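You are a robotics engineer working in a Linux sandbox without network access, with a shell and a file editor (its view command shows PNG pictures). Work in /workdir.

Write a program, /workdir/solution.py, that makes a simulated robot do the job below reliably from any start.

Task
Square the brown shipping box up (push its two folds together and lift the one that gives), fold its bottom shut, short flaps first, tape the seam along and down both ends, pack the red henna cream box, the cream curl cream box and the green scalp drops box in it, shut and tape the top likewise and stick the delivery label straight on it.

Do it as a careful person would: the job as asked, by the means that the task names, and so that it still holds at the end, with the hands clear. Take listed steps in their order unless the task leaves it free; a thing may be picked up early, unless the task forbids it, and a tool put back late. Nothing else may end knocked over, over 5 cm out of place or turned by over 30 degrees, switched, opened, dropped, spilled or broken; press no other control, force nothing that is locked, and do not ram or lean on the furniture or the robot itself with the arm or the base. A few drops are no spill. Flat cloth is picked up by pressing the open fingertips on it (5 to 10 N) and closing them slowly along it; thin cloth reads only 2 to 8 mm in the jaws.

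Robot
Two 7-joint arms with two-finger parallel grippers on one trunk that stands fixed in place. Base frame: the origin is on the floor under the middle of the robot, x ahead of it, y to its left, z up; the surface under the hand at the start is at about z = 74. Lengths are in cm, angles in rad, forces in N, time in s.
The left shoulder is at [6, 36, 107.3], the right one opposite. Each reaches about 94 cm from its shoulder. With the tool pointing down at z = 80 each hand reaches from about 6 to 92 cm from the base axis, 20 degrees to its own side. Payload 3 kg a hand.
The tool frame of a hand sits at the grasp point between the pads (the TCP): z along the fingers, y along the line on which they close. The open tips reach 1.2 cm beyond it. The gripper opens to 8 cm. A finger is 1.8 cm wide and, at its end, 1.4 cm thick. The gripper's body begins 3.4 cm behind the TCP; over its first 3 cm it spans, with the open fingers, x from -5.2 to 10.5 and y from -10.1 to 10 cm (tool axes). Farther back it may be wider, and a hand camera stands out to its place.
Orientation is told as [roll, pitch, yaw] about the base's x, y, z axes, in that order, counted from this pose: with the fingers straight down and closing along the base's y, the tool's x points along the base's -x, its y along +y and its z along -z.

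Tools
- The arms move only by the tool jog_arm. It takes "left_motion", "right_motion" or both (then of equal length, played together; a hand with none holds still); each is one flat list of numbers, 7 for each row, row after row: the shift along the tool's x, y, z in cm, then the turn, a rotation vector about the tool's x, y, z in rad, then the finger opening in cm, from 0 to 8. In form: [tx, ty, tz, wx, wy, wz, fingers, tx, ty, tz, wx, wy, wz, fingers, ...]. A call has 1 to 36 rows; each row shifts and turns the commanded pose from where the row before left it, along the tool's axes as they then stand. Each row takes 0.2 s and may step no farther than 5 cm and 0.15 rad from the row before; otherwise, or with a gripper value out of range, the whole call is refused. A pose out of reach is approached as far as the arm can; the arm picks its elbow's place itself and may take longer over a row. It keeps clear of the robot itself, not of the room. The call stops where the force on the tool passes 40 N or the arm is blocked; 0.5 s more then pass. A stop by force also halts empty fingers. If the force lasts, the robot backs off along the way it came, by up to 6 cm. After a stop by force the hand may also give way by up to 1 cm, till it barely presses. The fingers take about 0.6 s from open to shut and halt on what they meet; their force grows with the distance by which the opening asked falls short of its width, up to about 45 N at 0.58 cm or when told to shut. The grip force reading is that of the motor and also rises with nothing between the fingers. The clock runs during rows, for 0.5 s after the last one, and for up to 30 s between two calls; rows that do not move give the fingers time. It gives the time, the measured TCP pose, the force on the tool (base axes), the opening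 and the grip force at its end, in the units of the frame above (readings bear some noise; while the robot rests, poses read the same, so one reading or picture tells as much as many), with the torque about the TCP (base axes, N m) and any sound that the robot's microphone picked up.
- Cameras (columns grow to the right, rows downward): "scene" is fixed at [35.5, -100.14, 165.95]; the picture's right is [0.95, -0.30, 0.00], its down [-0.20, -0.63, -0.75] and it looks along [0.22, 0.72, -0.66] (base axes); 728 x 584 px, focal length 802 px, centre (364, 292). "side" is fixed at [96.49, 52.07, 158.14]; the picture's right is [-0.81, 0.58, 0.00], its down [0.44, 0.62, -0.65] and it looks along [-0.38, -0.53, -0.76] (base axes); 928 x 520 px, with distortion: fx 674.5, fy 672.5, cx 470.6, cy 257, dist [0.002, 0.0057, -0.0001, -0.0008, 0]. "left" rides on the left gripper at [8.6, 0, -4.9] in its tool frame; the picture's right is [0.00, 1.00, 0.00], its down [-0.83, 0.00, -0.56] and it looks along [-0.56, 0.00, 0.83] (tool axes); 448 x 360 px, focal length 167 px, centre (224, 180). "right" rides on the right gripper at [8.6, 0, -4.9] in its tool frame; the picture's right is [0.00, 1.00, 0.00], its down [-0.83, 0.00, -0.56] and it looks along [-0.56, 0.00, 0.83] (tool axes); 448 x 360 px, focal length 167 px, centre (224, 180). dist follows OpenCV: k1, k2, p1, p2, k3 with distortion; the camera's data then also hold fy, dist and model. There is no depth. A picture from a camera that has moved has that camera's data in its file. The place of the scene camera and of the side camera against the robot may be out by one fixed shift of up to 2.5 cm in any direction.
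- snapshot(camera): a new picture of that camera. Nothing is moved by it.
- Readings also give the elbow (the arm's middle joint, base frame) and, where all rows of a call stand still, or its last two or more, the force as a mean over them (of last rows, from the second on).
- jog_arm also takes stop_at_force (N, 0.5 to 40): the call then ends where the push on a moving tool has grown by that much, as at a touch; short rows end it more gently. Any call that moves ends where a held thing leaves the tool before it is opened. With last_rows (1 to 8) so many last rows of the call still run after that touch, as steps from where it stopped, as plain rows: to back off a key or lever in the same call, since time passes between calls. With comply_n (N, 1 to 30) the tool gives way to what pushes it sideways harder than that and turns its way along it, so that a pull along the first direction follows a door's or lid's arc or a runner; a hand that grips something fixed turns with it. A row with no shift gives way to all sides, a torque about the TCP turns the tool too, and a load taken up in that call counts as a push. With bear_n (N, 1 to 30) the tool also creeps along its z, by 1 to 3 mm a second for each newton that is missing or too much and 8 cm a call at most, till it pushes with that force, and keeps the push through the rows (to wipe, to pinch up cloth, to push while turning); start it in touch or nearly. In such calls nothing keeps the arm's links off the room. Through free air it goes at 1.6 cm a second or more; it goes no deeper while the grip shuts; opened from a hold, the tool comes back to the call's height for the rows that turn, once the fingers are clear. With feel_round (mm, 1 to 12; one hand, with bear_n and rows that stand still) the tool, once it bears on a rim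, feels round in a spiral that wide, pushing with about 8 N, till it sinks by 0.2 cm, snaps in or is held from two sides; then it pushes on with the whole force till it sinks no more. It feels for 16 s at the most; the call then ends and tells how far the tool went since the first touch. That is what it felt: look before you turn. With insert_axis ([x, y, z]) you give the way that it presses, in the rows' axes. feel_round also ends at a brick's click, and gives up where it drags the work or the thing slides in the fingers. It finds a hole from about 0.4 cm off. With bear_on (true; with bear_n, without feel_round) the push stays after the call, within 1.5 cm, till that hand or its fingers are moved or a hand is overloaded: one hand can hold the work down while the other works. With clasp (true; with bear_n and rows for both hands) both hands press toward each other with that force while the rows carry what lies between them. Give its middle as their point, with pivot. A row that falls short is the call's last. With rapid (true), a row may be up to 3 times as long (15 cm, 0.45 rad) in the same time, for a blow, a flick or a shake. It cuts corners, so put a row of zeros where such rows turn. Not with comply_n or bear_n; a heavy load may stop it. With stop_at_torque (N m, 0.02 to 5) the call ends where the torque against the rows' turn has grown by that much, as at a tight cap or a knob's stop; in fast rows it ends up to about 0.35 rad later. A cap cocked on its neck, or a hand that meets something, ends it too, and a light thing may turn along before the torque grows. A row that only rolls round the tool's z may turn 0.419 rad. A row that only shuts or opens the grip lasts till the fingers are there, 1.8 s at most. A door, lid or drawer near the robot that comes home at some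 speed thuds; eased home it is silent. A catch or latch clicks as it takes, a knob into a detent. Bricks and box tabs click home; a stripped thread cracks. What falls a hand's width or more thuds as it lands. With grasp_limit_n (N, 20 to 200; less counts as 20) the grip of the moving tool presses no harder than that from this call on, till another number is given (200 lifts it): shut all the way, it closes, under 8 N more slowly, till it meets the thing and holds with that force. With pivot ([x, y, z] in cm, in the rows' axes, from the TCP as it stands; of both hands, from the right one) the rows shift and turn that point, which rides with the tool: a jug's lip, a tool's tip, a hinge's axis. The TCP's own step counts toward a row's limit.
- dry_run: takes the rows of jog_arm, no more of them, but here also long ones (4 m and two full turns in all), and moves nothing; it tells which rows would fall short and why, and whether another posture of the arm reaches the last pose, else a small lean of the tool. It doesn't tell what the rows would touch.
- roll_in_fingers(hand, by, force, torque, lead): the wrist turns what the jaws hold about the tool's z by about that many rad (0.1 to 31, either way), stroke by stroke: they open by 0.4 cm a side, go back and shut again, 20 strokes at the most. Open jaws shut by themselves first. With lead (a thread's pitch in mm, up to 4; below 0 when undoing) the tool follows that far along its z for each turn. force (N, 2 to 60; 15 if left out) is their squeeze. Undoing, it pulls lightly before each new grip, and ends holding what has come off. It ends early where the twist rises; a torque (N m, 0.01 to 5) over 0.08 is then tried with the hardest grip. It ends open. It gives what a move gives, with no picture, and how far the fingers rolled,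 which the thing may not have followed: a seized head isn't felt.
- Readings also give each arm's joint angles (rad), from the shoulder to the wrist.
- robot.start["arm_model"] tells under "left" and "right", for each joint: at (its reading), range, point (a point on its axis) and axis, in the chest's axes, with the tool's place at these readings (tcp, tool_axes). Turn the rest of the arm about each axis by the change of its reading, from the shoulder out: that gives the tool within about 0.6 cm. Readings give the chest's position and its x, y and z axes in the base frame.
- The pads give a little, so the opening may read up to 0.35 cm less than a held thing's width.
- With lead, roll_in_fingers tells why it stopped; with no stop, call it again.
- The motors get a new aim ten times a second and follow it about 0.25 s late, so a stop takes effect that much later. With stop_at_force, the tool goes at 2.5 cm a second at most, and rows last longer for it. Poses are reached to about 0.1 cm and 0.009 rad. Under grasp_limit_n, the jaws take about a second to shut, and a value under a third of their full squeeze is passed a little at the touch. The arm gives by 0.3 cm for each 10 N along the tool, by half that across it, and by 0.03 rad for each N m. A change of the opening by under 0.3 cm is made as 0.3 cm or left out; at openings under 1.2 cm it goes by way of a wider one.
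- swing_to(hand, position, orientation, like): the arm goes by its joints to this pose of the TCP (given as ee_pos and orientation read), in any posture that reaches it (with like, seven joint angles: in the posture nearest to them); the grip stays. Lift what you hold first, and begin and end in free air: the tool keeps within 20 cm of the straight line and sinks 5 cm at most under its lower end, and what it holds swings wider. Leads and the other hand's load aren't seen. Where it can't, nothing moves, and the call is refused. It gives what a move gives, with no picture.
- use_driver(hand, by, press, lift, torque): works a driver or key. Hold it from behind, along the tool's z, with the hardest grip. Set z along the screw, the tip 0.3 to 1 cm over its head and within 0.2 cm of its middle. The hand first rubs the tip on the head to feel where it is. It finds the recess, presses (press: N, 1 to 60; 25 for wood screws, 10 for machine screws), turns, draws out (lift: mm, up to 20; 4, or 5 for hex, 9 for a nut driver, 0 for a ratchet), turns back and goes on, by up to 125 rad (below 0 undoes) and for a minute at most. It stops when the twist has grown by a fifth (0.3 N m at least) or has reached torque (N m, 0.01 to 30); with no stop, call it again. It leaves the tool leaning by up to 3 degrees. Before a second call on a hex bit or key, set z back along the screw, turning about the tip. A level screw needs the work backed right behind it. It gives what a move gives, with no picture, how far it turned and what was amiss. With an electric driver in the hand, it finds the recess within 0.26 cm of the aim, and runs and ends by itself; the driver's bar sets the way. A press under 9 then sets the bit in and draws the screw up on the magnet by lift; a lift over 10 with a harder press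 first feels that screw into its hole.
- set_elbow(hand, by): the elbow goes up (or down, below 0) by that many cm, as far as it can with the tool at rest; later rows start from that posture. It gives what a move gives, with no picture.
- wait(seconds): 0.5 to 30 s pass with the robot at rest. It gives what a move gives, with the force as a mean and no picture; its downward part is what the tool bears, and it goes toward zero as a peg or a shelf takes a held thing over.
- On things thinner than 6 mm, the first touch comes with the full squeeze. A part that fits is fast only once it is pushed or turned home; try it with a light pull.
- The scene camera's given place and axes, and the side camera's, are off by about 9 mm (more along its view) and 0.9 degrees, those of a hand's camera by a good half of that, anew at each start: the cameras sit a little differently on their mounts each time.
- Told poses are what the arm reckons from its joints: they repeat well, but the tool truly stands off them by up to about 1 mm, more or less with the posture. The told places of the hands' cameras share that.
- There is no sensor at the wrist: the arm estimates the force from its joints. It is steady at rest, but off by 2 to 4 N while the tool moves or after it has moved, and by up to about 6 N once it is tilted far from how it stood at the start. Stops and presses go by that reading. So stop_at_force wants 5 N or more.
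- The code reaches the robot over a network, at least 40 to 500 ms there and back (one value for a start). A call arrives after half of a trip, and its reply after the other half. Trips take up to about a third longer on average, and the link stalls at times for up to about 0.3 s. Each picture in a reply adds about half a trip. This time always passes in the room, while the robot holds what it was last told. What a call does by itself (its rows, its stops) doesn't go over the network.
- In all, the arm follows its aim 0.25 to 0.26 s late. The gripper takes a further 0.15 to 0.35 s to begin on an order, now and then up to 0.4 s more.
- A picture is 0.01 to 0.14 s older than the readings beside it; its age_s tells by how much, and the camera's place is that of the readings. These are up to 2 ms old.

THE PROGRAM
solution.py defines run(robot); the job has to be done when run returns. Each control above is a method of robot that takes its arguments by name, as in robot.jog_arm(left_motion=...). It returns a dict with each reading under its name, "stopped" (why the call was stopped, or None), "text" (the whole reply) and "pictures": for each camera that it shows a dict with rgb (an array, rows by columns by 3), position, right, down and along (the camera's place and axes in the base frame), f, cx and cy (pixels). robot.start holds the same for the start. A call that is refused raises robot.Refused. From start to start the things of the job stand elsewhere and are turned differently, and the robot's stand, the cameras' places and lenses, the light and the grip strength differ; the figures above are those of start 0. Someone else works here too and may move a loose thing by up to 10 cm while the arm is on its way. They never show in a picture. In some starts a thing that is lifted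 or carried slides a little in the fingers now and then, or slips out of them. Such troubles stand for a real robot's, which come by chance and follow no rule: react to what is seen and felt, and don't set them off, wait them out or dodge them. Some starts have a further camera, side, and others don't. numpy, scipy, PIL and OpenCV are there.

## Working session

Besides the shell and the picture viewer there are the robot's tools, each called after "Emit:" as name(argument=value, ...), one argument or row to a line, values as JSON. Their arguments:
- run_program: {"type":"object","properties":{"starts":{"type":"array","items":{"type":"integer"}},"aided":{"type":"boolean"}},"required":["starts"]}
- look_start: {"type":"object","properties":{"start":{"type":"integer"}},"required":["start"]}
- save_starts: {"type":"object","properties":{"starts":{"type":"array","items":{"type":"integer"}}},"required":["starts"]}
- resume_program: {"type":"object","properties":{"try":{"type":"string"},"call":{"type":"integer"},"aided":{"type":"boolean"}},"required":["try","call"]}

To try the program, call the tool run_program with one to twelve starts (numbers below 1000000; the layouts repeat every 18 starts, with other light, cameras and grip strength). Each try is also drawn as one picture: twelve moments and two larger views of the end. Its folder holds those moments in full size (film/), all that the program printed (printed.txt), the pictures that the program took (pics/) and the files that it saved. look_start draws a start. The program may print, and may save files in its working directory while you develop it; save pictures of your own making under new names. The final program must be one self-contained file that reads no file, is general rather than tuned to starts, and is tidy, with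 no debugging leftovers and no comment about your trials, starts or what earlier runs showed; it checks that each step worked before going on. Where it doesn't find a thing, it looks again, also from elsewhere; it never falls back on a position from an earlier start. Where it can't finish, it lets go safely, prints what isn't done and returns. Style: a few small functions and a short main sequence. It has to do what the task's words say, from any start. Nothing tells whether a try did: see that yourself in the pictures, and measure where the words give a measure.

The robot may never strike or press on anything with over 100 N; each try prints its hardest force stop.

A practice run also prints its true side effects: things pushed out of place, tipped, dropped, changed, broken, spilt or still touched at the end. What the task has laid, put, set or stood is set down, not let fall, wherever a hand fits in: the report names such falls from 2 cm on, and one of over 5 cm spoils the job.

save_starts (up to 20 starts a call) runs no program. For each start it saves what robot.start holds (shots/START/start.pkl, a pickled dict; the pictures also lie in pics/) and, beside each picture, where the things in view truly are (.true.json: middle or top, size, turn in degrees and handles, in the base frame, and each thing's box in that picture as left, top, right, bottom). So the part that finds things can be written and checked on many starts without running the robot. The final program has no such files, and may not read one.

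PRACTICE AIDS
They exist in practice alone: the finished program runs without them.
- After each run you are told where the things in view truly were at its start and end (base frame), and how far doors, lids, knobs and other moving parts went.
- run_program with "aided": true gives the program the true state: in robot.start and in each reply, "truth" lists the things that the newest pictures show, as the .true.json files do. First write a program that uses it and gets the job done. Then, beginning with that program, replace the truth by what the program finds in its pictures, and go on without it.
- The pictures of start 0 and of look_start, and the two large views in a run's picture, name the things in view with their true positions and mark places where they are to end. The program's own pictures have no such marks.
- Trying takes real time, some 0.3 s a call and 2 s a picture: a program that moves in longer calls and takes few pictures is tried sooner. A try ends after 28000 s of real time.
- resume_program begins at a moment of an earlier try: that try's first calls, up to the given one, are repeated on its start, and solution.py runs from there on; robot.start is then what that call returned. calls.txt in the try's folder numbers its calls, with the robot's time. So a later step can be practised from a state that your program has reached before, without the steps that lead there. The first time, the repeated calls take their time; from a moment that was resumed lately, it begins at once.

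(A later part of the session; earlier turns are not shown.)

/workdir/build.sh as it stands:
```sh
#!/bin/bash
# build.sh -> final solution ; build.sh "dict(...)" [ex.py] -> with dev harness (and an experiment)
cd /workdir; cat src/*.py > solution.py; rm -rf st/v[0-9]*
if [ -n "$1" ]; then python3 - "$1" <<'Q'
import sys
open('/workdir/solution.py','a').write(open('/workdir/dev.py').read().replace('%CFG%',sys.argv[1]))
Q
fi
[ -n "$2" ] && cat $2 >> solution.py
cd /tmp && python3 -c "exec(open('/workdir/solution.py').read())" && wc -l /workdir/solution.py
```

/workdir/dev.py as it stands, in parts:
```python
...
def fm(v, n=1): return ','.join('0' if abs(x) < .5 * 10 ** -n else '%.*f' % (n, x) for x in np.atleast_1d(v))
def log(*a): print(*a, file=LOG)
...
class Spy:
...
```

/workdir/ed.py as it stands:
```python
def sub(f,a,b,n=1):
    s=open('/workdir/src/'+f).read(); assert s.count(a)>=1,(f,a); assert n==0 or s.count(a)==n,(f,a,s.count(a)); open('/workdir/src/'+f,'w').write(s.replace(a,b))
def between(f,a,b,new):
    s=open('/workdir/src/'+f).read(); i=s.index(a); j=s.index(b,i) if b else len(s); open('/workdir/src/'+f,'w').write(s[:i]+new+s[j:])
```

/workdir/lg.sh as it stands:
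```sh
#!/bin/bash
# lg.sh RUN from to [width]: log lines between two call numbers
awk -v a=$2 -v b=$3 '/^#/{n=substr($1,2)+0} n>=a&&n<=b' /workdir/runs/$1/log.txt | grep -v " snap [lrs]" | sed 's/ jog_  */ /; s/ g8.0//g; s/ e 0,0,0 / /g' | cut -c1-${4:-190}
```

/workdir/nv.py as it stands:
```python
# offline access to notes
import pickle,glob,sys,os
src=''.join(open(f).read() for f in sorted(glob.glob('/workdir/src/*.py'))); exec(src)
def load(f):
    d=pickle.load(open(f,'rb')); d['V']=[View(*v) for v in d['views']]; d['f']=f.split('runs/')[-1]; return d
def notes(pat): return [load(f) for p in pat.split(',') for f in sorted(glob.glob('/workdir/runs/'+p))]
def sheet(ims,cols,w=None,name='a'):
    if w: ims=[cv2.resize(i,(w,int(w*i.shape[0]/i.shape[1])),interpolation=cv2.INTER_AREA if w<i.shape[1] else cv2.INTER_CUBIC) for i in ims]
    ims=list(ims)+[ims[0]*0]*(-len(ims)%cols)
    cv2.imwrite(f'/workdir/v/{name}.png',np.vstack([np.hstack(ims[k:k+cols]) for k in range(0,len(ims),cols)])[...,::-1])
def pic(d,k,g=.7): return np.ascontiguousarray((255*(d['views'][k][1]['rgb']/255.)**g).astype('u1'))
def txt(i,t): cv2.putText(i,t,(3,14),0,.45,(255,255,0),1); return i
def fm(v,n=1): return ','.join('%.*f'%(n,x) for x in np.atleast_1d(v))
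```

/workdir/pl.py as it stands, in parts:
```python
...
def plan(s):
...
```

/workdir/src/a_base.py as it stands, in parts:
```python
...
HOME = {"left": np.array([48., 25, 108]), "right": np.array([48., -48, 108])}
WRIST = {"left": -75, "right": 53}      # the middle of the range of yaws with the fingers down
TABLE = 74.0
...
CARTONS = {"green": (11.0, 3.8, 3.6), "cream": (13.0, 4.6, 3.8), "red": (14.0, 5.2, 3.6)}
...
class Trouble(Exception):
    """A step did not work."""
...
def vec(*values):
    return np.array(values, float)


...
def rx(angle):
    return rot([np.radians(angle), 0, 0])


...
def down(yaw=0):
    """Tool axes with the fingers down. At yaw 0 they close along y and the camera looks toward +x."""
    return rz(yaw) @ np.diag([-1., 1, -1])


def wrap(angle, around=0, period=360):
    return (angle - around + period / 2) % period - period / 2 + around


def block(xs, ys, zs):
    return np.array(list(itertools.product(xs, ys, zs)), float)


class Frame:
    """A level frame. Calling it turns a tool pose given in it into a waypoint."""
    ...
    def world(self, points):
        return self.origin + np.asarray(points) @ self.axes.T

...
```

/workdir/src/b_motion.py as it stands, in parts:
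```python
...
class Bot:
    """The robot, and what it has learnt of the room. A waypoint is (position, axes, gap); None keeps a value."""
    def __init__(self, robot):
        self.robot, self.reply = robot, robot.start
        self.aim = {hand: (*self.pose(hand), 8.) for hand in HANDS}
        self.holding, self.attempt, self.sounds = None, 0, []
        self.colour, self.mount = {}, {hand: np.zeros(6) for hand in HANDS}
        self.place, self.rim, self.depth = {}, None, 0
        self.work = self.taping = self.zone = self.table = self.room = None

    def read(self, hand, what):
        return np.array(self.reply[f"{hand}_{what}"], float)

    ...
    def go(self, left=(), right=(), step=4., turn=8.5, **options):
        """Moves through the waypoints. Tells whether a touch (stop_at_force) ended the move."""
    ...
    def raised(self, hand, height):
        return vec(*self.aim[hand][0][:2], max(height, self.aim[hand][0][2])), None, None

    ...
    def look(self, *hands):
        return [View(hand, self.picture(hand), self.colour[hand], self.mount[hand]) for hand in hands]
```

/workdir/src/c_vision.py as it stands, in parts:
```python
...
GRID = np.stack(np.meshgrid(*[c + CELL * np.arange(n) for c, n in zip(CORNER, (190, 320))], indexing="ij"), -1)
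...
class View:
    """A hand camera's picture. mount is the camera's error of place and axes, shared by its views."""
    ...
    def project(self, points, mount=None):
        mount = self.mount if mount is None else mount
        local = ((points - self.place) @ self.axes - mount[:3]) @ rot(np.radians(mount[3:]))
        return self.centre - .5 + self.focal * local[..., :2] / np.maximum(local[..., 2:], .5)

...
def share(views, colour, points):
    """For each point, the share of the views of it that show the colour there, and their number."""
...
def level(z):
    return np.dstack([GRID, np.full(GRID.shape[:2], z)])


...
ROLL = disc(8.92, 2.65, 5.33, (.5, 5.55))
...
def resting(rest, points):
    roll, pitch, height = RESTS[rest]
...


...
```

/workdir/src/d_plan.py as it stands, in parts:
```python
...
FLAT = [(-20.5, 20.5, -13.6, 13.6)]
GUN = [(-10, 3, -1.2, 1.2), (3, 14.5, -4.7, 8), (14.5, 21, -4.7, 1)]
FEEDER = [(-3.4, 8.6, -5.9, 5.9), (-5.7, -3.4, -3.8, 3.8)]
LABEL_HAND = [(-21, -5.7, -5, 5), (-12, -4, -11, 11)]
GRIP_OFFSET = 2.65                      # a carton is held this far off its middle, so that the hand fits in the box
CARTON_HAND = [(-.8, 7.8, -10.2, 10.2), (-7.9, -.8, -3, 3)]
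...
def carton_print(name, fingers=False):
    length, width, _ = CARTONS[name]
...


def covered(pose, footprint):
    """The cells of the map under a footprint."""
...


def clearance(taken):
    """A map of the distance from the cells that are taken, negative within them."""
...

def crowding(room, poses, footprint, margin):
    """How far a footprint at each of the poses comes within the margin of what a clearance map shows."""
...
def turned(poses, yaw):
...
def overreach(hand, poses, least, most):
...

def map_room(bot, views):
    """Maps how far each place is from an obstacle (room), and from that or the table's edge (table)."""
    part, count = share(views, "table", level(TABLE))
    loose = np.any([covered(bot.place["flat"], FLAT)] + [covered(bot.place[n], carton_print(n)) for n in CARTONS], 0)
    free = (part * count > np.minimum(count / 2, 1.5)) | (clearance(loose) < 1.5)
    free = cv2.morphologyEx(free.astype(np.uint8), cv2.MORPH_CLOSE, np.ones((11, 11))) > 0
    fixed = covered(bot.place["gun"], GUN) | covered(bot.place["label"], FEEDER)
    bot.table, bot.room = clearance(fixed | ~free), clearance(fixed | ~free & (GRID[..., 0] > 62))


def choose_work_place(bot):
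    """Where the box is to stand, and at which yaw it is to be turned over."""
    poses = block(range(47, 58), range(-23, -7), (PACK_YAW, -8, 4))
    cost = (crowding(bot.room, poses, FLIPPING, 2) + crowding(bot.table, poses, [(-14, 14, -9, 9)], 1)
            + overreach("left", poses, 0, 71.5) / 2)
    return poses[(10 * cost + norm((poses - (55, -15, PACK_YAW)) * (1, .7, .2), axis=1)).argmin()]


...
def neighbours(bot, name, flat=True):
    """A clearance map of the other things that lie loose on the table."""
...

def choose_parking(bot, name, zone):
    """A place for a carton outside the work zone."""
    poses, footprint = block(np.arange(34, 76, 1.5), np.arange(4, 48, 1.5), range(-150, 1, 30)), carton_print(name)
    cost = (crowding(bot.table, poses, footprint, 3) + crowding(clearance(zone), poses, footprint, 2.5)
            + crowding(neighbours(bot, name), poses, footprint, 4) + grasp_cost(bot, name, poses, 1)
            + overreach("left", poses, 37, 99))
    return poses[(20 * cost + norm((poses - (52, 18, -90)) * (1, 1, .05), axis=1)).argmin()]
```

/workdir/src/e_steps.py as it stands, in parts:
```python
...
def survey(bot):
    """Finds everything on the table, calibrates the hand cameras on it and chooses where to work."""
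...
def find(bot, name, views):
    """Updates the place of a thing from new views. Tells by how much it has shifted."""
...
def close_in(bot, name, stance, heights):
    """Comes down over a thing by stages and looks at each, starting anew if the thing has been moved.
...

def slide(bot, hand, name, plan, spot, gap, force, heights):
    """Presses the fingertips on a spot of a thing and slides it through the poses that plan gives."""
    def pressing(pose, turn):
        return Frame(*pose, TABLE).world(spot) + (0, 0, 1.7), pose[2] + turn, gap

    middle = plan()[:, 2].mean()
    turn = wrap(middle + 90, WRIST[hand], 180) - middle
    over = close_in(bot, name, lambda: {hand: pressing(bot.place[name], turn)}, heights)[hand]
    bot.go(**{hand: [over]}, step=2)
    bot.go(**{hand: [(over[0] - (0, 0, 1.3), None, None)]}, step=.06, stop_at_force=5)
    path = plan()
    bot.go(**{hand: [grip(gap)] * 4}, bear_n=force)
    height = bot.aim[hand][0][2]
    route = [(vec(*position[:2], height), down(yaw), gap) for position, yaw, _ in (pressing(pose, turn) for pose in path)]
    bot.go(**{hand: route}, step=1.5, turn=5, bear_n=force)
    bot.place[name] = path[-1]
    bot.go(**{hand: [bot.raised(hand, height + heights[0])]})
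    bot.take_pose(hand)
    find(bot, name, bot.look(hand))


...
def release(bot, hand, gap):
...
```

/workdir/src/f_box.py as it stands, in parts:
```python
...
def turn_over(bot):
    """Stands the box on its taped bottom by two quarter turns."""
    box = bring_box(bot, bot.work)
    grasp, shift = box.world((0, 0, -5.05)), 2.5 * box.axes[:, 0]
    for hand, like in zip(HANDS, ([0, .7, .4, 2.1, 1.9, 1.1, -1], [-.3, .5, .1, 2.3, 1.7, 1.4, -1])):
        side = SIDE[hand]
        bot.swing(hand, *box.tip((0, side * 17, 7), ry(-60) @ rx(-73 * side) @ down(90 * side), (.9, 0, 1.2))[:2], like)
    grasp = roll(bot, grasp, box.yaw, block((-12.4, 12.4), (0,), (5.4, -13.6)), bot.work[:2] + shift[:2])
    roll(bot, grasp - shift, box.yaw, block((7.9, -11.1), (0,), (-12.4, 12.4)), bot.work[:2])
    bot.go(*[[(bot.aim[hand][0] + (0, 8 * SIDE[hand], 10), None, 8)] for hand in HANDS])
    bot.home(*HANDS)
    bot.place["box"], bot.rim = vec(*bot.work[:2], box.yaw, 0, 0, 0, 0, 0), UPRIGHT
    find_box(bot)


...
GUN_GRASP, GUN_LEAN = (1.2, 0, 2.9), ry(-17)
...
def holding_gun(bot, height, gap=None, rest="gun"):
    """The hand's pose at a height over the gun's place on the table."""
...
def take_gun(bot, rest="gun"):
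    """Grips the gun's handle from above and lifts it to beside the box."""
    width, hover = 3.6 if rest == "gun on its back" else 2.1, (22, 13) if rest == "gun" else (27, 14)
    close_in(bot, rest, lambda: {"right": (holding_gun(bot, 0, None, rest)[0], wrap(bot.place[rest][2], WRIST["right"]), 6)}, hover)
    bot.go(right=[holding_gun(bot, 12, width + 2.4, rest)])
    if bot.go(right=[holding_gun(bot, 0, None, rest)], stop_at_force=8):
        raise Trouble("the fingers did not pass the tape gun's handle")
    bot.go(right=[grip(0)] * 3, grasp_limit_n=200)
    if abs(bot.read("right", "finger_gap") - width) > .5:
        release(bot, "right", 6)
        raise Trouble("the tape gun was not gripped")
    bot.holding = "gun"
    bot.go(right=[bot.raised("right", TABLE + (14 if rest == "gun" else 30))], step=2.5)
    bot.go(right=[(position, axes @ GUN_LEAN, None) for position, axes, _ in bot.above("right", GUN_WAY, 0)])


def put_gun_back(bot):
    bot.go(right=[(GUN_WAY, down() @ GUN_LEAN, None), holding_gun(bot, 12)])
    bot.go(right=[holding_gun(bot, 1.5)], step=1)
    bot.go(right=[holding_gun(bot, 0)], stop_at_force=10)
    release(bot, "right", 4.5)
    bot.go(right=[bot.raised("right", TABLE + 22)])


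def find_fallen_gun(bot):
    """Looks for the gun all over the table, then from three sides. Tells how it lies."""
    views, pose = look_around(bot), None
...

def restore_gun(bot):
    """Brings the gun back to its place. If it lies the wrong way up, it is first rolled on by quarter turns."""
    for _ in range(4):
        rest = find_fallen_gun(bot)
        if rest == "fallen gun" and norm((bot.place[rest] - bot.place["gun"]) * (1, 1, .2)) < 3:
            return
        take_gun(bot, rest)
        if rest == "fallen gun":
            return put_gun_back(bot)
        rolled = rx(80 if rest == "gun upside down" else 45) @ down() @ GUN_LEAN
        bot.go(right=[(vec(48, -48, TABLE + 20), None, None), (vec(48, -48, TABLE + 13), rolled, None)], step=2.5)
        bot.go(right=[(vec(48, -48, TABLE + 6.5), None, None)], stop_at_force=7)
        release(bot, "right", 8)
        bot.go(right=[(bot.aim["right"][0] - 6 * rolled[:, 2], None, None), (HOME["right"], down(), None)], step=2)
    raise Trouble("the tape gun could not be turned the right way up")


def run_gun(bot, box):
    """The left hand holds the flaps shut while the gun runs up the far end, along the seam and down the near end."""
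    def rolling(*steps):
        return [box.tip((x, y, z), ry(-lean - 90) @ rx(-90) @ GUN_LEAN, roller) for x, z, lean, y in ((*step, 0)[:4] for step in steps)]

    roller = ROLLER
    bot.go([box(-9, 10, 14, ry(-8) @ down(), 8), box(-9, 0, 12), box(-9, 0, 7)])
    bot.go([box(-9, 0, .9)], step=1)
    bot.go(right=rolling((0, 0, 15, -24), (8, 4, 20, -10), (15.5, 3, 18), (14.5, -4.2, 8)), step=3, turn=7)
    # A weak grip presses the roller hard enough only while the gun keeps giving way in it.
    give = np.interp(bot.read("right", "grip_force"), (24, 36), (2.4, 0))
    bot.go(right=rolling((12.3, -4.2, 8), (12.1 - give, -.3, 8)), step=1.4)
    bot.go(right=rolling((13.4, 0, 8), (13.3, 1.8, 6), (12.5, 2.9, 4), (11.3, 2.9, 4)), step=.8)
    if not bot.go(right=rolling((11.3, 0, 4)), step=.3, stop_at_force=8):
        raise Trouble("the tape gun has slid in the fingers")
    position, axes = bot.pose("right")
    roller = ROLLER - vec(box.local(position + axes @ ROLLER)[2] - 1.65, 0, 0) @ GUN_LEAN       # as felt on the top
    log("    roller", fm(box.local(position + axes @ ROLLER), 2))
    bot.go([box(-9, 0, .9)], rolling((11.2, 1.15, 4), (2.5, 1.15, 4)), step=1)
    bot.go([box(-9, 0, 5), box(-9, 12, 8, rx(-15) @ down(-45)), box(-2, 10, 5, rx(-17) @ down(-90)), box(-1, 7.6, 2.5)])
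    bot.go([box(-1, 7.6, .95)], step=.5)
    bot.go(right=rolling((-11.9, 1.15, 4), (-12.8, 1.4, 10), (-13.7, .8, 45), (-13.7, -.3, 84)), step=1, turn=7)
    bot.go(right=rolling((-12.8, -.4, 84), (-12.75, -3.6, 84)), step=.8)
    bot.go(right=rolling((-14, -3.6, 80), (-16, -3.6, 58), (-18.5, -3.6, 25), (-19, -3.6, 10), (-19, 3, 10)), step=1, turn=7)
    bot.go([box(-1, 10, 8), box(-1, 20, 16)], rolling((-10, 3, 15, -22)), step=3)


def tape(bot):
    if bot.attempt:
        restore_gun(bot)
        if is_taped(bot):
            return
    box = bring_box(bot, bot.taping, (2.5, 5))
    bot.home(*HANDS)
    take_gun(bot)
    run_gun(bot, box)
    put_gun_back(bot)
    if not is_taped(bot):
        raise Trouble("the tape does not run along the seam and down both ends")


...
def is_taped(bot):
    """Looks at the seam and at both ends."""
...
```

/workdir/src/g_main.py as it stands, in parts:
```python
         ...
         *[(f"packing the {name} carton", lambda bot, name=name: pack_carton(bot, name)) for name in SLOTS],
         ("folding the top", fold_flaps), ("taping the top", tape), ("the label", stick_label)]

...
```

View /workdir/v/a.png

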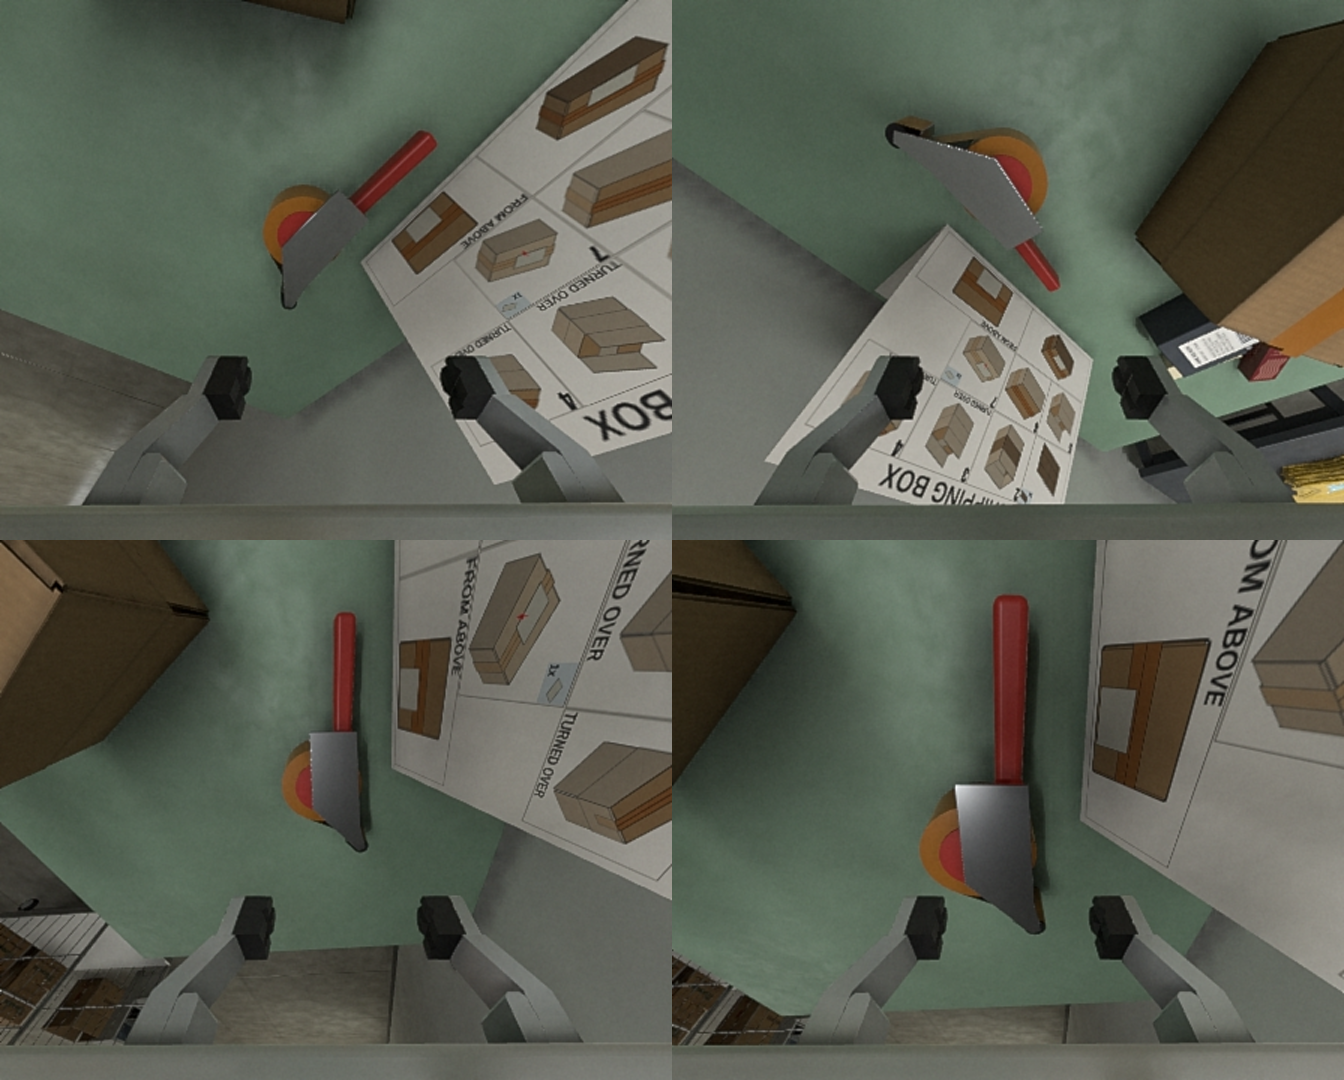

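```bash
cd /workdir; ./lg.sh 072_start31 150 172 230; echo; grep -n "XX" runs/072_start42/log.txt; cat runs/072_start31/calls.txt | sed -n 160,170p | cut -c1-200
```

```text
#150 run_gun:1047 |l 48.6,-26.2,99.7 e 0,-0.1,0 F 0,0,-2 |r 58.0,-52.0,103.9 e 0,0,-0.1 F 0,0,-4 g2.2/26 T-0.02 H -4.21,1.66,-0.08 t0 || W=88 bb=48 fb=48 lb=97 rb=98 B 60.4,-29.2,87.6 y30 t90
#151 run_gun:1048 |l 48.6,-26.3,94.4 e 0,-0.2,0.9 F 1,1,12 g7.9 H -4.13,1.64,-0.06 t0 || W=88 bb=88 fb=86 lb=95 rb=97 B 60.4,-29.2,87.6 y30 t90
#152 run_gun:1049 |r 69.6,-13.8,107.0 e 0,0,-0.1 F 3,-1,-6 g2.2/26 T0.21 H -4.24,1.71,-0.11 t90 || W=88 bb=88 fb=87 lb=95 rb=97 B 60.4,-29.2,87.6 y30 t90
#153 run_gun:1052 |r 66.0,-15.8,111.0 e 0.2,0.1,0 F 7,2,-4 g2.4/26 T-0.97 !! heard: rip H -4.13,2.16,-0.21 t88 || W=88 bb=88 fb=87 lb=95 rb=97 B 60.2,-29.3,87.8 y30 t90
#154 run_gun:1053 |r 68.0,-14.7,114.0 e 0.1,0,-0.1 F 2,0,-5 g2.2/26 T0.02 H -4.48,1.70,-0.26 t89 || W=88 bb=88 fb=87 lb=95 rb=97 B 60.4,-29.2,87.6 y30 t90
#155 run_gun:1054 |r 68.0,-14.7,112.8 e 0.1,0.1,1.7 F 1,-1,-3 g2.2/26 T0.12 !! heard: rip stopped in row 7 (right hand): F changed by as much as was asked H -4.47,1.74,-0.30 t89 || W=88 bt=2 lb=95 rb=97 B 60.4,-29.1,87.6 y30 t90
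    roller 11.37,0.07,1.70
#156 run_gun:1059 |l 48.6,-26.2,94.1 e 0,-0.1,0.6 F 0,0,8 |r 60.4,-19.2,112.8 e 0.1,0,0.5 F 3,1,9 g2.2/26 T0.05 !! heard: rip, rip H -4.49,1.67,-0.30 t89 || W=88 bt=2 lb=95 rb=97 B 60.3,-29.1,87.6 y30 t90
#157 run_gun:1060 |l 51.6,-15.5,95.0 e 0,0,-0.1 F 0,0,-1 H -4.48,1.69,-0.23 t89 || W=88 bt=2 lb=95 rb=97 B 60.4,-29.1,87.6 y30 t90
#158 run_gun:1061 |l 51.6,-15.6,94.3 e 0,-0.1,0.7 F -2,1,11 H -4.48,1.65,-0.29 t89 || W=88 lb=95 rb=97 B 60.4,-29.2,87.6 y30 t90
#159 run_gun:1062 |r 33.2,-35.3,104.8 e 0,-0.1,-0.1 F -1,-2,-4 g2.3/26 T0.53 !! heard: rip, rip, rip, rip H -4.51,1.56,-0.23 t89 || W=88 lb=94 rb=96 B 60.5,-29.3,87.6 y30 t90
#160 run_gun:1062 |r 29.2,-37.6,97.6 e 0.1,-0.1,0 F 0,-1,-4 g2.3/26 T0.21 H -4.55,1.50,-0.27 t90 || W=88 lb=91 rb=95 B 60.6,-29.2,87.6 y30 t90
#161 run_gun:1063 |r 29.8,-37.3,94.3 e -0.2,-0.2,-0.1 F -5,-5,-4 g2.3/26 T0.47 !! heard: rip H -4.60,1.47,-0.28 t91 || W=88 lb=91 rb=94 B 60.9,-29.0,87.6 y31 t90
#162 run_gun:1064 |r 40.2,-31.2,114.3 e 0.1,-0.1,-0.1 F 1,0,-5 g2.2/26 T0.08 !! heard: snap H -4.61,1.62,-0.30 t88 || W=88 rb=92 B 60.8,-29.0,87.6 y31 t90
#163 run_gun:1065 |l 48.6,-10.1,103.5 e 3.2,-5.2,-5.2 F 0,0,-1 |r 57.8,-46.4,114.1 e 0.1,0,-0.1 F 2,-1,-1 g0.0/18 T-0.02 !! heard: thud stopped in row 10 (right hand): the held thing left the tool || W=88 rb=92 B 60.5,-28.9,87.6 y
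XX go:161 <- run_gun:1065 <- tape:1074 Trouble('the gun slipped out of the hand')
#165 let_go:1220 |l 47.7,-8.8,108.2 e -0.1,0,0 F 2,1,-0 |r 59.8,-50.6,115.6 e -0.1,0,0.1 F 1,-1,-1 g0.0/18
#166 let_go:1222 |l 47.7,-8.8,108.2 e -0.1,0,0 F 2,1,-1 |r 59.8,-50.6,115.6 e -0.1,0,0 F 1,-1,-1
#167 let_go:1223 swin  |l 47.9,25.0,108.0 e  F 2,-0,-1
#168 let_go:1223 swin  |r 48.0,-48.0,108.0 e  F 1,-1,0
#169 tour:632 |l 48.1,25.0,114.0 e 0.1,0,0 F 1,0,-1 |r 48.0,-48.0,114.0 F 0,-1,-1
#172 tour:632 |l 54.0,12.0,106.9 e 0,0,-0.1 F 2,0,0 |r 60.0,-30.0,107.1 e 0,0,0.1 F -2,1,0

110:XX go:163 <- square_up:855 Trouble('stopped in row 13 (left hand): the force on the tool passed its limit at 48 N (the readings are from after the stop); the commanded pose is now the measured one')
128:XX go:163 <- square_up:854 Trouble('stopped in row 2 (right hand): the force on the tool passed its limit at 40 N (the readings are from after the stop); the commanded pose is now the measured one')
239:XX go:161 <- run_gun:1065 <- tape:1074 Trouble('the gun slipped out of the hand')
283:XX go:167 <- run_gun:1047 <- tape:1074 Trouble('a pose is out of reach')
288:XX go:167 <- tour:632 <- find_again:678 <- tape:1070 Trouble('a pose is out of reach')
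293:XX go:167 <- tour:632 <- find_again:678 <- tape:1070 Trouble('a pose is out of reach')
298:XX go:167 <- tour:632 <- find_again:678 <- tape:1070 Trouble('a pose is out of reach')
160 309.8 s jog_arm
161 311.6 s jog_arm
162 318.2 s jog_arm
163 320.8 s jog_arm
164 320.9 s snapshot
165 322.3 s jog_arm
166 324.1 s jog_arm
167 326.4 s swing_to
168 329.3 s swing_to
169 330.3 s jog_arm
170 330.4 s snapshot
```

```bash
cd /workdir; for d in runs/0[5-7]*; do [ -f $d/log.txt ] && { n=$(grep -c "^#" $d/log.txt); s=$(grep "^==" $d/log.txt | awk '{printf "%s,",$2}'); x=$(grep "slipped" $d/log.txt | sed 's/XX go:[0-9]* <- //; s/ <- .*Trouble(.the/ /; s/ slipped.*//' | tr '\n' ';'); echo "$(basename $d) $s $x"; }; done | grep -v "start[0-9]* [0-9]*,[0-9]*,\? $" | cut -c1-150
```

```text
050_start0 0,1,2,3, 
050_start5 0,1,2,3, 
051_start0 0,1,2, 
051_start13 0,1,2, 
052_start0  
053_start0  
054_start0  
057_start0 0,1,2,3,4,5,6,7,8,9,10,11,12,13,14, 
057_start13 0,1,2,3, 
057_start5 0,1,2,3,4,5,6,7,8, 
059_start13 0,1,2,3, 
059_start14 0,1,2,3, 
059_start16 0,1,2,3,4,5, 
059_start2 0,1,2,3,4,5,6,7,8,9,10,11,12, 
060_start13  
063_start1 0,1,2,3,4,5,6,7,8,9,10,11,12, pick:736  red;
063_start12 0,1,2,3,4,5,6,7,8,9,10,11,12, 
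063_start13 0,1,2,3,4,5, 
063_start14 0,1,2,3,4,5, pick:736  red;
063_start16 0,1,2,3,4,5, 
063_start3 0,1,2,3,4,5, 
063_start6 0,1,2,3,4,5, 
063_start8 0,1,2,3,4,5,6,7,8,9,10,11,12, pick:736  red;
064_start13 5, ex5:1339 Trouble('the gun;
067_start13 5, go:1338  gun;
072_start31 0,1,2,3,4,5, run_gun:1065  gun;
072_start32 0,1,2,3,4,5,6,7,8,9,10,11,12, 
072_start38 0,1,2,3,4,5,6,7,8,9,10,11,12, 
072_start39 0,1,2,3,4,5,6,7,8,9,10,11,12, 
072_start42 0,1,2,3,4,5, run_gun:1065  gun;
072_start44 0,1,2,3,4,5,6,7,8,9,10,11,12, set_aside:789  cream;
073_start31  
074_start31  
075_start31  
076_start31  
077_start31  
```

```bash
cd /workdir; cp -r src bak/src_077; cat > t.py <<'E'
exec(open('ed.py').read())
sub('b_motion.py','self.holding, self.attempt, self.sounds = None, 0, []','self.holding, self.attempt, self.gun_astray, self.sounds = None, 0, False, []')
sub('b_motion.py','self.zone = self.table = self.room = None','self.zone = self.table = self.room = self.bare = None')
sub('d_plan.py','''GUN = [(-10, 3, -1.2, 1.2), (3, 14.5, -4.7, 8), (14.5, 21, -4.7, 1)]
''','''GUN = [(-10, 3, -1.2, 1.2), (3, 14.5, -4.7, 8), (14.5, 21, -4.7, 1)]
FALLEN_GUN = [(-10, 3, -1.2, 1.2), (3, 14.5, -6, 6), (14.5, 21, -3, 3)]
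GUN_HAND = [(-4, 6, -10.2, 10.2), (-11, -4, -3, 3)]
''')
between('d_plan.py','def map_room','def choose_work_place','''def map_room(bot, views):
    """Maps how far each place is from an obstacle (room), from that or the table's edge (table), and the same without the gun (bare)."""
    part, count = share(views, "table", level(TABLE))
    gun, feeder = covered(bot.place["gun"], GUN), covered(bot.place["label"], FEEDER)
    loose = np.any([gun, covered(bot.place["flat"], FLAT)] + [covered(bot.place[n], carton_print(n)) for n in CARTONS], 0)
    free = (part * count > np.minimum(count / 2, 1.5)) | (clearance(loose) < 1.5)
    free = cv2.morphologyEx(free.astype(np.uint8), cv2.MORPH_CLOSE, np.ones((11, 11))) > 0
    bot.bare, bot.table = clearance(feeder | ~free), clearance(gun | feeder | ~free)
    bot.room = clearance(gun | feeder | ~free & (GRID[..., 0] > 62))


''')
sub('d_plan.py','def choose_parking','''def choose_gun_path(bot, rest):
    """A slide, as short as may be, that takes a fallen gun to where the right hand fits round its handle."""
    start, room = bot.place[rest], np.minimum(bot.bare, neighbours(bot, rest))
    goals = start + block(range(-30, 21, 2), range(-20, 21, 2), (-30, 0, 30))
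    paths = np.linspace(start, goals, 8, axis=1)
    cost = crowding(room, paths, FALLEN_GUN, 0).mean(1) + crowding(room, goals, GUN_HAND, 1.5) + overreach("right", goals, 30, 76)
    return paths[(10 * cost + norm((goals - start) * (1, 1, .2), axis=1)).argmin()]


def choose_parking''')
between('e_steps.py','def slide','    bot.go(**{hand: [over]}, step=2)','''def slide(bot, hand, name, plan, spot, gap, force, heights, turn=None):
    """Presses the fingertips on a spot of a thing and slides it through the poses that plan gives.

    turn is the hand's yaw against the thing's; unless it is given, the fingertips stand along the thing.
    """
    def pressing(pose, turn):
        return Frame(*pose, TABLE).world(spot) + (0, 0, 1.7), pose[2] + turn, gap

    middle = plan()[:, 2].mean()
    turn = wrap(middle + 90, WRIST[hand], 180) - middle if turn is None else turn
    over = close_in(bot, name, lambda: {hand: pressing(bot.place[name], turn)}, heights)[hand]
''')
sub('f_box.py','''    bot.go(right=[holding_gun(bot, 12, width + 2.4, rest)])
''','''    bot.go(right=[holding_gun(bot, 12, width + 2.4, rest)])
    bot.gun_astray = True
''')
sub('f_box.py','''    bot.go(right=[bot.raised("right", TABLE + 22)])

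''','''    bot.go(right=[bot.raised("right", TABLE + 22)])
    find(bot, "gun", bot.look("right"))
    bot.gun_astray = False

''')
between('f_box.py','def restore_gun','def run_gun','''def free_gun(bot, rest):
    """Slides a fallen gun away from whatever keeps the hand from its handle."""
    pose, path = bot.place[rest], choose_gun_path(bot, rest)
    if norm(path[-1] - path[0]) > 0:
        spot = (*resting(rest, ROLL).mean(0)[:2], resting(rest, ROLL)[:, 2].max() + .3)
        hands = turned(Frame(*pose).world(spot), 0) + block((0,), (0,), range(-90, 181, 15))
        cost = crowding(np.minimum(bot.bare, neighbours(bot, rest)), hands, PRESSING_HAND, 1) + abs(hands[:, 2]) / 200
        slide(bot, "right", rest, lambda: choose_gun_path(bot, rest), spot, 2, 10, (22, 12), hands[cost.argmin(), 2] - pose[2])


def roll_gun(bot, angle):
    """Lets the gun go close over the table, rolled about its handle."""
    rolled = rx(angle) @ down() @ GUN_LEAN
    bot.go(right=[(vec(48, -50, TABLE + 20), None, None), (vec(48, -50, TABLE + 13), rolled, None)], step=2.5)
    bot.go(right=[(vec(48, -50, TABLE + 6.5), None, None)], stop_at_force=7)
    release(bot, "right", 8)
    bot.go(right=[(bot.aim["right"][0] - 6 * rolled[:, 2], None, None), (HOME["right"], down(), None)], step=2)


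def restore_gun(bot):
    """Brings a gun that has fallen back to its place. If it lies the wrong way up, it is first rolled on by quarter turns."""
    for _ in range(5):
        if not bot.gun_astray:
            return
        rest = find_fallen_gun(bot)
        free_gun(bot, rest)
        take_gun(bot, rest)
        if rest == "fallen gun":
            put_gun_back(bot)
        else:
            roll_gun(bot, 80 if rest == "gun upside down" else 45)
    raise Trouble("the tape gun could not be turned the right way up")


''')
sub('d_plan.py','GUN_HAND = [(-4, 6, -10.2, 10.2), (-11, -4, -3, 3)]\n','GUN_HAND = [(-4, 6, -10.2, 10.2), (-11, -4, -3, 3)]\nPRESSING_HAND = [(-3.2, 5.2, -10.2, 10.2), (-10.5, -3.2, -3, 3)]\n')
sub('f_box.py','''    if bot.attempt:
        restore_gun(bot)
        if is_taped(bot):
            return
''','''    if bot.attempt and is_taped(bot):
        return
    restore_gun(bot)
''')
sub('f_box.py','''    """Stands the box on its taped bottom by two quarter turns."""
''','''    """Stands the box on its taped bottom by two quarter turns."""
    restore_gun(bot)
''')
sub('g_main.py','("the label", stick_label)]','("the label", stick_label),\n         ("putting the tape gun back", restore_gun)]')
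E
python3 t.py; cat > ex.py <<'E'
def resume_from(robot, f):
    state, n, T = pickle.load(open('/workdir/runs/' + f, 'rb')); bot = BOT[0] = Bot(Spy(robot)); keep = dict(bot.__dict__)
    bot.__dict__.update(state); bot.__dict__.update({k: keep[k] for k in ('robot', 'reply', 'aim')}); TRUTH.update(T)
    d = pickle.load(open(sorted(glob.glob('/workdir/runs/' + f.split('/')[0] + '/n*survey.pkl'))[-1], 'rb'))
    first = pickle.load(open('/workdir/runs/' + f.split('/')[0] + '/state1.pkl', 'rb'))[0]['place']
    now, bot.place = bot.place, first; map_room(bot, [View(*v) for v in d['views']]); bot.place = now
    return bot
import glob
def run(robot):
    bot = resume_from(robot, '072_start31/state5.pkl'); bot.attempt = 1; bot.gun_astray = True
    def scene(): bot.robot.snapshot(camera='scene'); g = TRUTH['red tape gun']; log('    GUN', fm(g['centre']), g['yaw'], g.get('tilt'))
    global roll_gun
    rg = roll_gun
    def roll_gun(b, a): rg(b, a); scene()
    try:
        scene(); restore_gun(bot); scene()
    except Trouble as e: print(e); log('XX', traceback.format_exc()[-600:]); scene()
E
./build.sh "dict()" ex.py
```

```text
1494 /workdir/solution.py
```

Emit:
resume_program(
  try="072_start31",
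  call=168,
  aided=true,
)

```text
start 31: the program ran to its end; ended at 389 s after 41 calls; force stops 0; side effects: order gun is still touched; picture: runs/078_start31/film.png
truly, at the start (base frame, cm): brown shipping box middle [59.2, -21.8, 74.2], turned -1.0 degrees; red henna cream box middle [48.0, 1.5, 75.8], turned 91.0 degrees; brown shipping box inside top [59.1, -26.3, 82.8], turned -1.0 degrees; cream curl cream box middle [72.3, 10.1, 75.9], turned -93.0 degrees; green scalp drops box middle [49.9, 19.4, 75.8], turned -23.0 degrees; delivery label middle [68.7, -0.5, 81.5], turned -88.0 degrees; brown shipping box left bottom flap middle [55.6, -30.8, 74.9], turned to 0.0 degrees (shut 90.0, open 0.0); brown shipping box front bottom flap middle [59.1, -31.2, 74.2], turned to 0.0 degrees (shut 90.0, open 0.0); brown shipping box left wall middle [55.7, -21.8, 74.9], turned to 2.0 degrees (shut 90.0, open 0.0); brown shipping box left top flap middle [55.8, -12.8, 74.9], turned to 0.0 degrees (shut 90.0, open 0.0); brown shipping box front top flap middle [59.3, -12.5, 74.2], turned to 0.0 degrees (shut 90.0, open 0.0); label feeder middle [71.3, -0.4, 77.7], turned -88.0 degrees; brown shipping box back bottom flap middle [76.1, -31.4, 75.2], turned to 0.0 degrees (shut 90.0, open 0.0); brown shipping box back wall middle [76.2, -22.0, 75.2], turned to 178.0 degrees (shut 90.0, open 0.0); brown shipping box back top flap middle [76.3, -12.7, 75.2], turned to 0.0 degrees (shut 90.0, open 0.0)
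truly, at the end (base frame, cm): brown shipping box middle [60.5, -28.9, 87.6], turned 31.0 degrees; red henna cream box middle [61.1, 19.0, 75.8], turned -30.0 degrees; brown shipping box inside top [56.1, -21.4, 92.1], turned 31.0 degrees; cream curl cream box middle [72.3, 10.1, 75.9], turned -93.0 degrees; green scalp drops box middle [49.9, 19.4, 75.8], turned -23.0 degrees; delivery label middle [68.7, -0.5, 81.5], turned -88.0 degrees; red tape gun middle [76.8, -38.4, 76.7], turned -97.0 degrees; brown shipping box front top flap middle [60.5, -28.8, 78.3], turned to 1.3 degrees (shut 90.0, open 0.0); brown shipping box right top flap middle [66.9, -15.1, 78.7], turned to -0.0 degrees (shut 90.0, open 0.0); brown shipping box right wall middle [66.9, -15.1, 87.6], turned to 87.7 degrees (shut 90.0, open 0.0); shipping box leaflet middle [100.4, -21.3, 87.3], turned -89.0 degrees; brown shipping box front bottom flap middle [58.3, -25.2, 92.7], turned to 90.3 degrees (shut 90.0, open 0.0); brown shipping box right bottom flap middle [63.1, -17.1, 92.2], turned to 91.7 degrees (shut 90.0, open 0.0); brown shipping box back wall middle [52.3, -13.6, 87.6], turned to 92.3 degrees (shut 90.0, open 0.0); brown shipping box back bottom flap middle [54.5, -17.4, 92.7], turned to 90.3 degrees (shut 90.0, open 0.0); label feeder middle [71.3, -0.4, 77.7], turned -88.0 degrees
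truly, parts that move: brown shipping box left bottom flap turns from 90 (shut) to 0 (open) degrees: 0 at the start, 0 to 90.4 on the way, 90.4 at the end; brown shipping box front bottom flap turns from 90 (shut) to 0 (open) degrees: 0 at the start, 0 to 90.3 on the way, 90.3 at the end; brown shipping box left wall turns from 90 (shut) to 0 (open) degrees: 2 at the start, 2 to 87.7 on the way, 87.7 at the end; brown shipping box left top flap turns from 90 (shut) to 0 (open) degrees: 0 at the start, 0 to 0 on the way, 0 at the end; brown shipping box front top flap turns from 90 (shut) to 0 (open) degrees: 0 at the start, 0 to 1.3 on the way, 1.3 at the end; brown shipping box back bottom flap turns from 90 (shut) to 0 (open) degrees: 0 at the start, 0 to 90.3 on the way, 90.3 at the end; brown shipping box back wall turns from 90 (shut) to 0 (open) degrees: 178 at the start, 92.3 to 178 on the way, 92.3 at the end; brown shipping box back top flap turns from 90 (shut) to 0 (open) degrees: 0 at the start, 0 to 1.5 on the way, 1.5 at the end
the fingers did not pass the tape gun's handle
```

```bash
cd /workdir; ./lg.sh 078_start31 14 999 200 | grep -v "fit gun on\|fit fallen" | tail -40; ls runs/078_start31/pics | grep png | tail -8
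```

```text
    fit gun upside down 74.0,-49.7,66.6 q0.26  t0.2
    rest gun upside down 0.5776566757493188 82.8,-33.7,-91.3
#17 find_fallen_gun:1092 |r 80.2,-34.8,103.9 e 0,-0.1,-0.1 F -0,0,0
#19 find_fallen_gun:1092 |r 80.2,-41.0,103.9 e 0.1,-0.2,-0.1 F 0,1,0
#21 find_fallen_gun:1092 |r 84.5,-40.1,103.8 e -1.7,-0.4,-0.2 F 0,0,0 q-0.1,1.1,0.2,0.4,-0.2,1.6,-2.2 E38,-38,114 !! right hand out of reach, approached as far as the arm can: row 10 (row 10: the arm 
    fit gun upside down 83.9,-33.7,-95.0 q0.62  t0.1
    fit gun upside down 84.3,-26.8,85.6 q0.24  t0.1
    fit gun upside down 78.2,-44.1,-94.5 q0.11  t0.1
    rest gun upside down 0.623015873015873 83.9,-33.7,-95.0
#23 close_in:748 |r 84.5,-40.1,103.9 F 0,0,0
#24 close_in:751 |r 80.4,-42.5,103.3 e -0.1,-0.1,0.1 F 0,0,0 g2.0
    fit gun upside down 84.2,-33.4,-93.8 q0.54  t0.0
    fit gun upside down 84.2,-33.3,-93.8 q0.57  t0.0
#26 close_in:751 |r 81.0,-42.0,93.3 e 0,0,0.1 F 1,0,0 g2.0
    fit gun upside down 84.2,-33.6,-94.8 q0.66  t0.0
#28 slide:772 |r 80.8,-42.3,81.3 e 0,0,0.1 F -1,0,0 g2.0
#29 slide:773 |r 80.8,-42.4,81.0 e -0.1,-0.1,1.1 F 1,-1,2 g2.0 !! stopped in row 10 (right hand): F changed by as much as was asked
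#30 slide:775 |r 80.8,-42.4,81.0 F -2,-1,9 g2.0
#31 slide:778 |r 75.1,-42.2,81.0 e 0.3,0.1,0 F 5,1,10 g2.0
#32 slide:780 |r 74.7,-42.2,102.3 e -0.1,0.1,-0.8 F 1,0,-1 g2.0
    fit gun upside down 78.9,-33.1,-94.6 q0.63  t0.0
#34 close_in:748 |r 74.7,-42.2,103.8 F 0,0,0 g2.0
#35 close_in:751 |r 78.8,-34.3,103.8 F 1,-1,-1 g6.0
    fit gun upside down 79.1,-33.4,-95.6 q0.68  t0.0
#37 close_in:751 |r 79.0,-34.6,90.9 e 0,-0.1,0.1 F 0,0,0 g6.0
    fit gun upside down 79.2,-33.2,-95.5 q0.83  t0.0
#39 take_gun:1060 |r 79.1,-34.5,88.8 e 0,-0.1,0 F 1,1,0 g4.5
#40 take_gun:1062 |r 79.1,-34.5,80.7 e 0,-0.1,3.9 F 2,0,2 g4.5 !! stopped in row 3 (right hand): F changed by as much as was asked
XX Traceback (most recent call last):
  File "solution.py", line 1493, in run
    scene(); restore_gun(bot); scene()
             ~~~~~~~~~~~^^^^^
  File "solution.py", line 1126, in restore_gun
    take_gun(bot, rest)
    ~~~~~~~~^^^^^^^^^^^
  File "solution.py", line 1063, in take_gun
    raise Trouble("the fingers did not pass the tape gun's handle")
<run_path>.Trouble: the fingers did not pass the tape gun's handle

    GUN 76.8,-38.4,76.7 -97.0 176
226_right.png
228_right.png
231_right.png
233_right.png
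240_right.png
243_right.png
245_right.png
248_scene.png
```

```bash
cd /workdir; cat > t.py <<'E'
exec(open('ed.py').read())
sub('f_box.py','''    bot.go(right=[holding_gun(bot, 12, width + 2.4, rest)])
    bot.gun_astray = True
    if bot.go(right=[holding_gun(bot, 0, None, rest)], stop_at_force=8):
''','''    position, axes, _ = holding_gun(bot, 0, None, rest)
    bot.go(right=[(position - 12 * axes[:, 2], axes, width + 2.4)])
    bot.gun_astray = True
    if bot.go(right=[(position, None, None)], stop_at_force=8):
''')
E
python3 t.py; ./build.sh "dict()" ex.py
```

```text
1495 /workdir/solution.py
```

Emit:
resume_program(
  try="072_start31",
  call=168,
  aided=true,
)

```text
start 31: the program ran to its end; ended at 388 s after 41 calls; force stops 0; side effects: order gun is still touched; picture: runs/079_start31/film.png
truly, at the start (base frame, cm): brown shipping box middle [59.2, -21.8, 74.2], turned -1.0 degrees; red henna cream box middle [48.0, 1.5, 75.8], turned 91.0 degrees; brown shipping box inside top [59.1, -26.3, 82.8], turned -1.0 degrees; cream curl cream box middle [72.3, 10.1, 75.9], turned -93.0 degrees; green scalp drops box middle [49.9, 19.4, 75.8], turned -23.0 degrees; delivery label middle [68.7, -0.5, 81.5], turned -88.0 degrees; brown shipping box left bottom flap middle [55.6, -30.8, 74.9], turned to 0.0 degrees (shut 90.0, open 0.0); brown shipping box front bottom flap middle [59.1, -31.2, 74.2], turned to 0.0 degrees (shut 90.0, open 0.0); brown shipping box left wall middle [55.7, -21.8, 74.9], turned to 2.0 degrees (shut 90.0, open 0.0); brown shipping box left top flap middle [55.8, -12.8, 74.9], turned to 0.0 degrees (shut 90.0, open 0.0); brown shipping box front top flap middle [59.3, -12.5, 74.2], turned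 to 0.0 degrees (shut 90.0, open 0.0); label feeder middle [71.3, -0.4, 77.7], turned -88.0 degrees; brown shipping box back bottom flap middle [76.1, -31.4, 75.2], turned to 0.0 degrees (shut 90.0, open 0.0); brown shipping box back wall middle [76.2, -22.0, 75.2], turned to 178.0 degrees (shut 90.0, open 0.0); brown shipping box back top flap middle [76.3, -12.7, 75.2], turned to 0.0 degrees (shut 90.0, open 0.0)
truly, at the end (base frame, cm): brown shipping box middle [60.5, -28.9, 87.6], turned 31.0 degrees; red henna cream box middle [61.1, 19.0, 75.8], turned -30.0 degrees; brown shipping box inside top [56.1, -21.4, 92.1], turned 31.0 degrees; cream curl cream box middle [72.3, 10.1, 75.9], turned -93.0 degrees; green scalp drops box middle [49.9, 19.4, 75.8], turned -23.0 degrees; delivery label middle [68.7, -0.5, 81.5], turned -88.0 degrees; red tape gun middle [76.6, -38.4, 76.7], turned -96.0 degrees; brown shipping box front top flap middle [60.5, -28.8, 78.3], turned to 1.3 degrees (shut 90.0, open 0.0); brown shipping box right top flap middle [66.9, -15.1, 78.7], turned to -0.0 degrees (shut 90.0, open 0.0); brown shipping box right wall middle [66.9, -15.1, 87.6], turned to 87.7 degrees (shut 90.0, open 0.0); shipping box leaflet middle [100.4, -21.3, 87.3], turned -89.0 degrees; brown shipping box front bottom flap middle [58.3, -25.2, 92.7], turned to 90.3 degrees (shut 90.0, open 0.0); brown shipping box right bottom flap middle [63.1, -17.1, 92.2], turned to 91.7 degrees (shut 90.0, open 0.0); brown shipping box back wall middle [52.3, -13.6, 87.6], turned to 92.3 degrees (shut 90.0, open 0.0); brown shipping box back bottom flap middle [54.5, -17.4, 92.7], turned to 90.3 degrees (shut 90.0, open 0.0); label feeder middle [71.3, -0.4, 77.7], turned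 -88.0 degrees
truly, parts that move: brown shipping box left bottom flap turns from 90 (shut) to 0 (open) degrees: 0 at the start, 0 to 90.4 on the way, 90.4 at the end; brown shipping box front bottom flap turns from 90 (shut) to 0 (open) degrees: 0 at the start, 0 to 90.3 on the way, 90.3 at the end; brown shipping box left wall turns from 90 (shut) to 0 (open) degrees: 2 at the start, 2 to 87.7 on the way, 87.7 at the end; brown shipping box left top flap turns from 90 (shut) to 0 (open) degrees: 0 at the start, 0 to 0 on the way, 0 at the end; brown shipping box front top flap turns from 90 (shut) to 0 (open) degrees: 0 at the start, 0 to 1.3 on the way, 1.3 at the end; brown shipping box back bottom flap turns from 90 (shut) to 0 (open) degrees: 0 at the start, 0 to 90.3 on the way, 90.3 at the end; brown shipping box back wall turns from 90 (shut) to 0 (open) degrees: 178 at the start, 92.3 to 178 on the way, 92.3 at the end; brown shipping box back top flap turns from 90 (shut) to 0 (open) degrees: 0 at the start, 0 to 1.5 on the way, 1.5 at the end
the fingers did not pass the tape gun's handle
```

```bash
cd /workdir; ./lg.sh 079_start31 34 999 200 | grep -v "    fit \|tour:" | tail -70
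```

```text
#34 close_in:748 |r 74.8,-42.4,103.8 e 0.1,0,0 F 0,0,0 g2.0
#35 close_in:751 |r 78.6,-34.0,103.8 e 0,0.1,0 F 1,-1,-1 g6.0
#37 close_in:751 |r 78.7,-34.2,90.8 e 0,0.1,0 F 0,0,-1 g6.0
#39 take_gun:1061 |r 79.1,-30.7,88.3 e 0,0.1,0 F 1,0,0 g4.5
#40 take_gun:1063 |r 78.9,-33.2,80.3 e 0.1,1.0,3.5 F 2,0,1 g4.5 !! stopped in row 3 (right hand): F changed by as much as was asked
XX Traceback (most recent call last):
  File "solution.py", line 1494, in run
    scene(); restore_gun(bot); scene()
             ~~~~~~~~~~~^^^^^
  File "solution.py", line 1127, in restore_gun
    take_gun(bot, rest)
    ~~~~~~~~^^^^^^^^^^^
  File "solution.py", line 1064, in take_gun
    raise Trouble("the fingers did not pass the tape gun's handle")
<run_path>.Trouble: the fingers did not pass the tape gun's handle

    GUN 76.6,-38.4,76.7 -96.0 176
```

```bash
cd /workdir; ls runs/079_start31/pics | grep png | tail -3; cat > t.py <<'E'
exec(open('nv.py').read())
import json
from PIL import Image
st=pickle.load(open('runs/072_start31/state5.pkl','rb'))[0]
f=sorted(glob.glob('runs/079_start31/pics/*_right.png'))[-1]
p=json.load(open(f[:-3]+'json')); print(p.keys())
p['rgb']=np.array(Image.open(f).convert('RGB')); p['fingertips']=vec(*p['position'])+10*vec(*p['along'])
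V=View('right',p,st['colour']['right'],st['mount']['right'])
im=cv2.resize(p['rgb'],None,fx=3,fy=3,interpolation=cv2.INTER_CUBIC)
F=Frame(78.8,-33.2,-96,74)
for x in (0,2,4):
  for y in (-4,-2,0,2,4):
    u=(V.project(F.world((x,y,5.6)))+.5)*3; cv2.circle(im,tuple(int(a) for a in u),2,(255,255,0),-1)
for x in (-9.8,-5):
  for y in (-1,1):
    u=(V.project(F.world((x,y,4.5)))+.5)*3; cv2.circle(im,tuple(int(a) for a in u),2,(0,255,255),-1)
sc=np.array(Image.open(sorted(glob.glob('runs/079_start31/pics/*_scene.png'))[-1]).convert('RGB'))
a=im[50:850,350:950]; b=cv2.resize(sc[250:584,400:728],(785,800),interpolation=cv2.INTER_CUBIC)
cv2.imwrite('v/a.png',np.hstack([a,b])[...,::-1])
E
python3 t.py
```

```text
243_right.png
245_right.png
248_scene.png
dict_keys(['position', 'right', 'down', 'along', 'f', 'cx', 'cy', 'age_s'])
```

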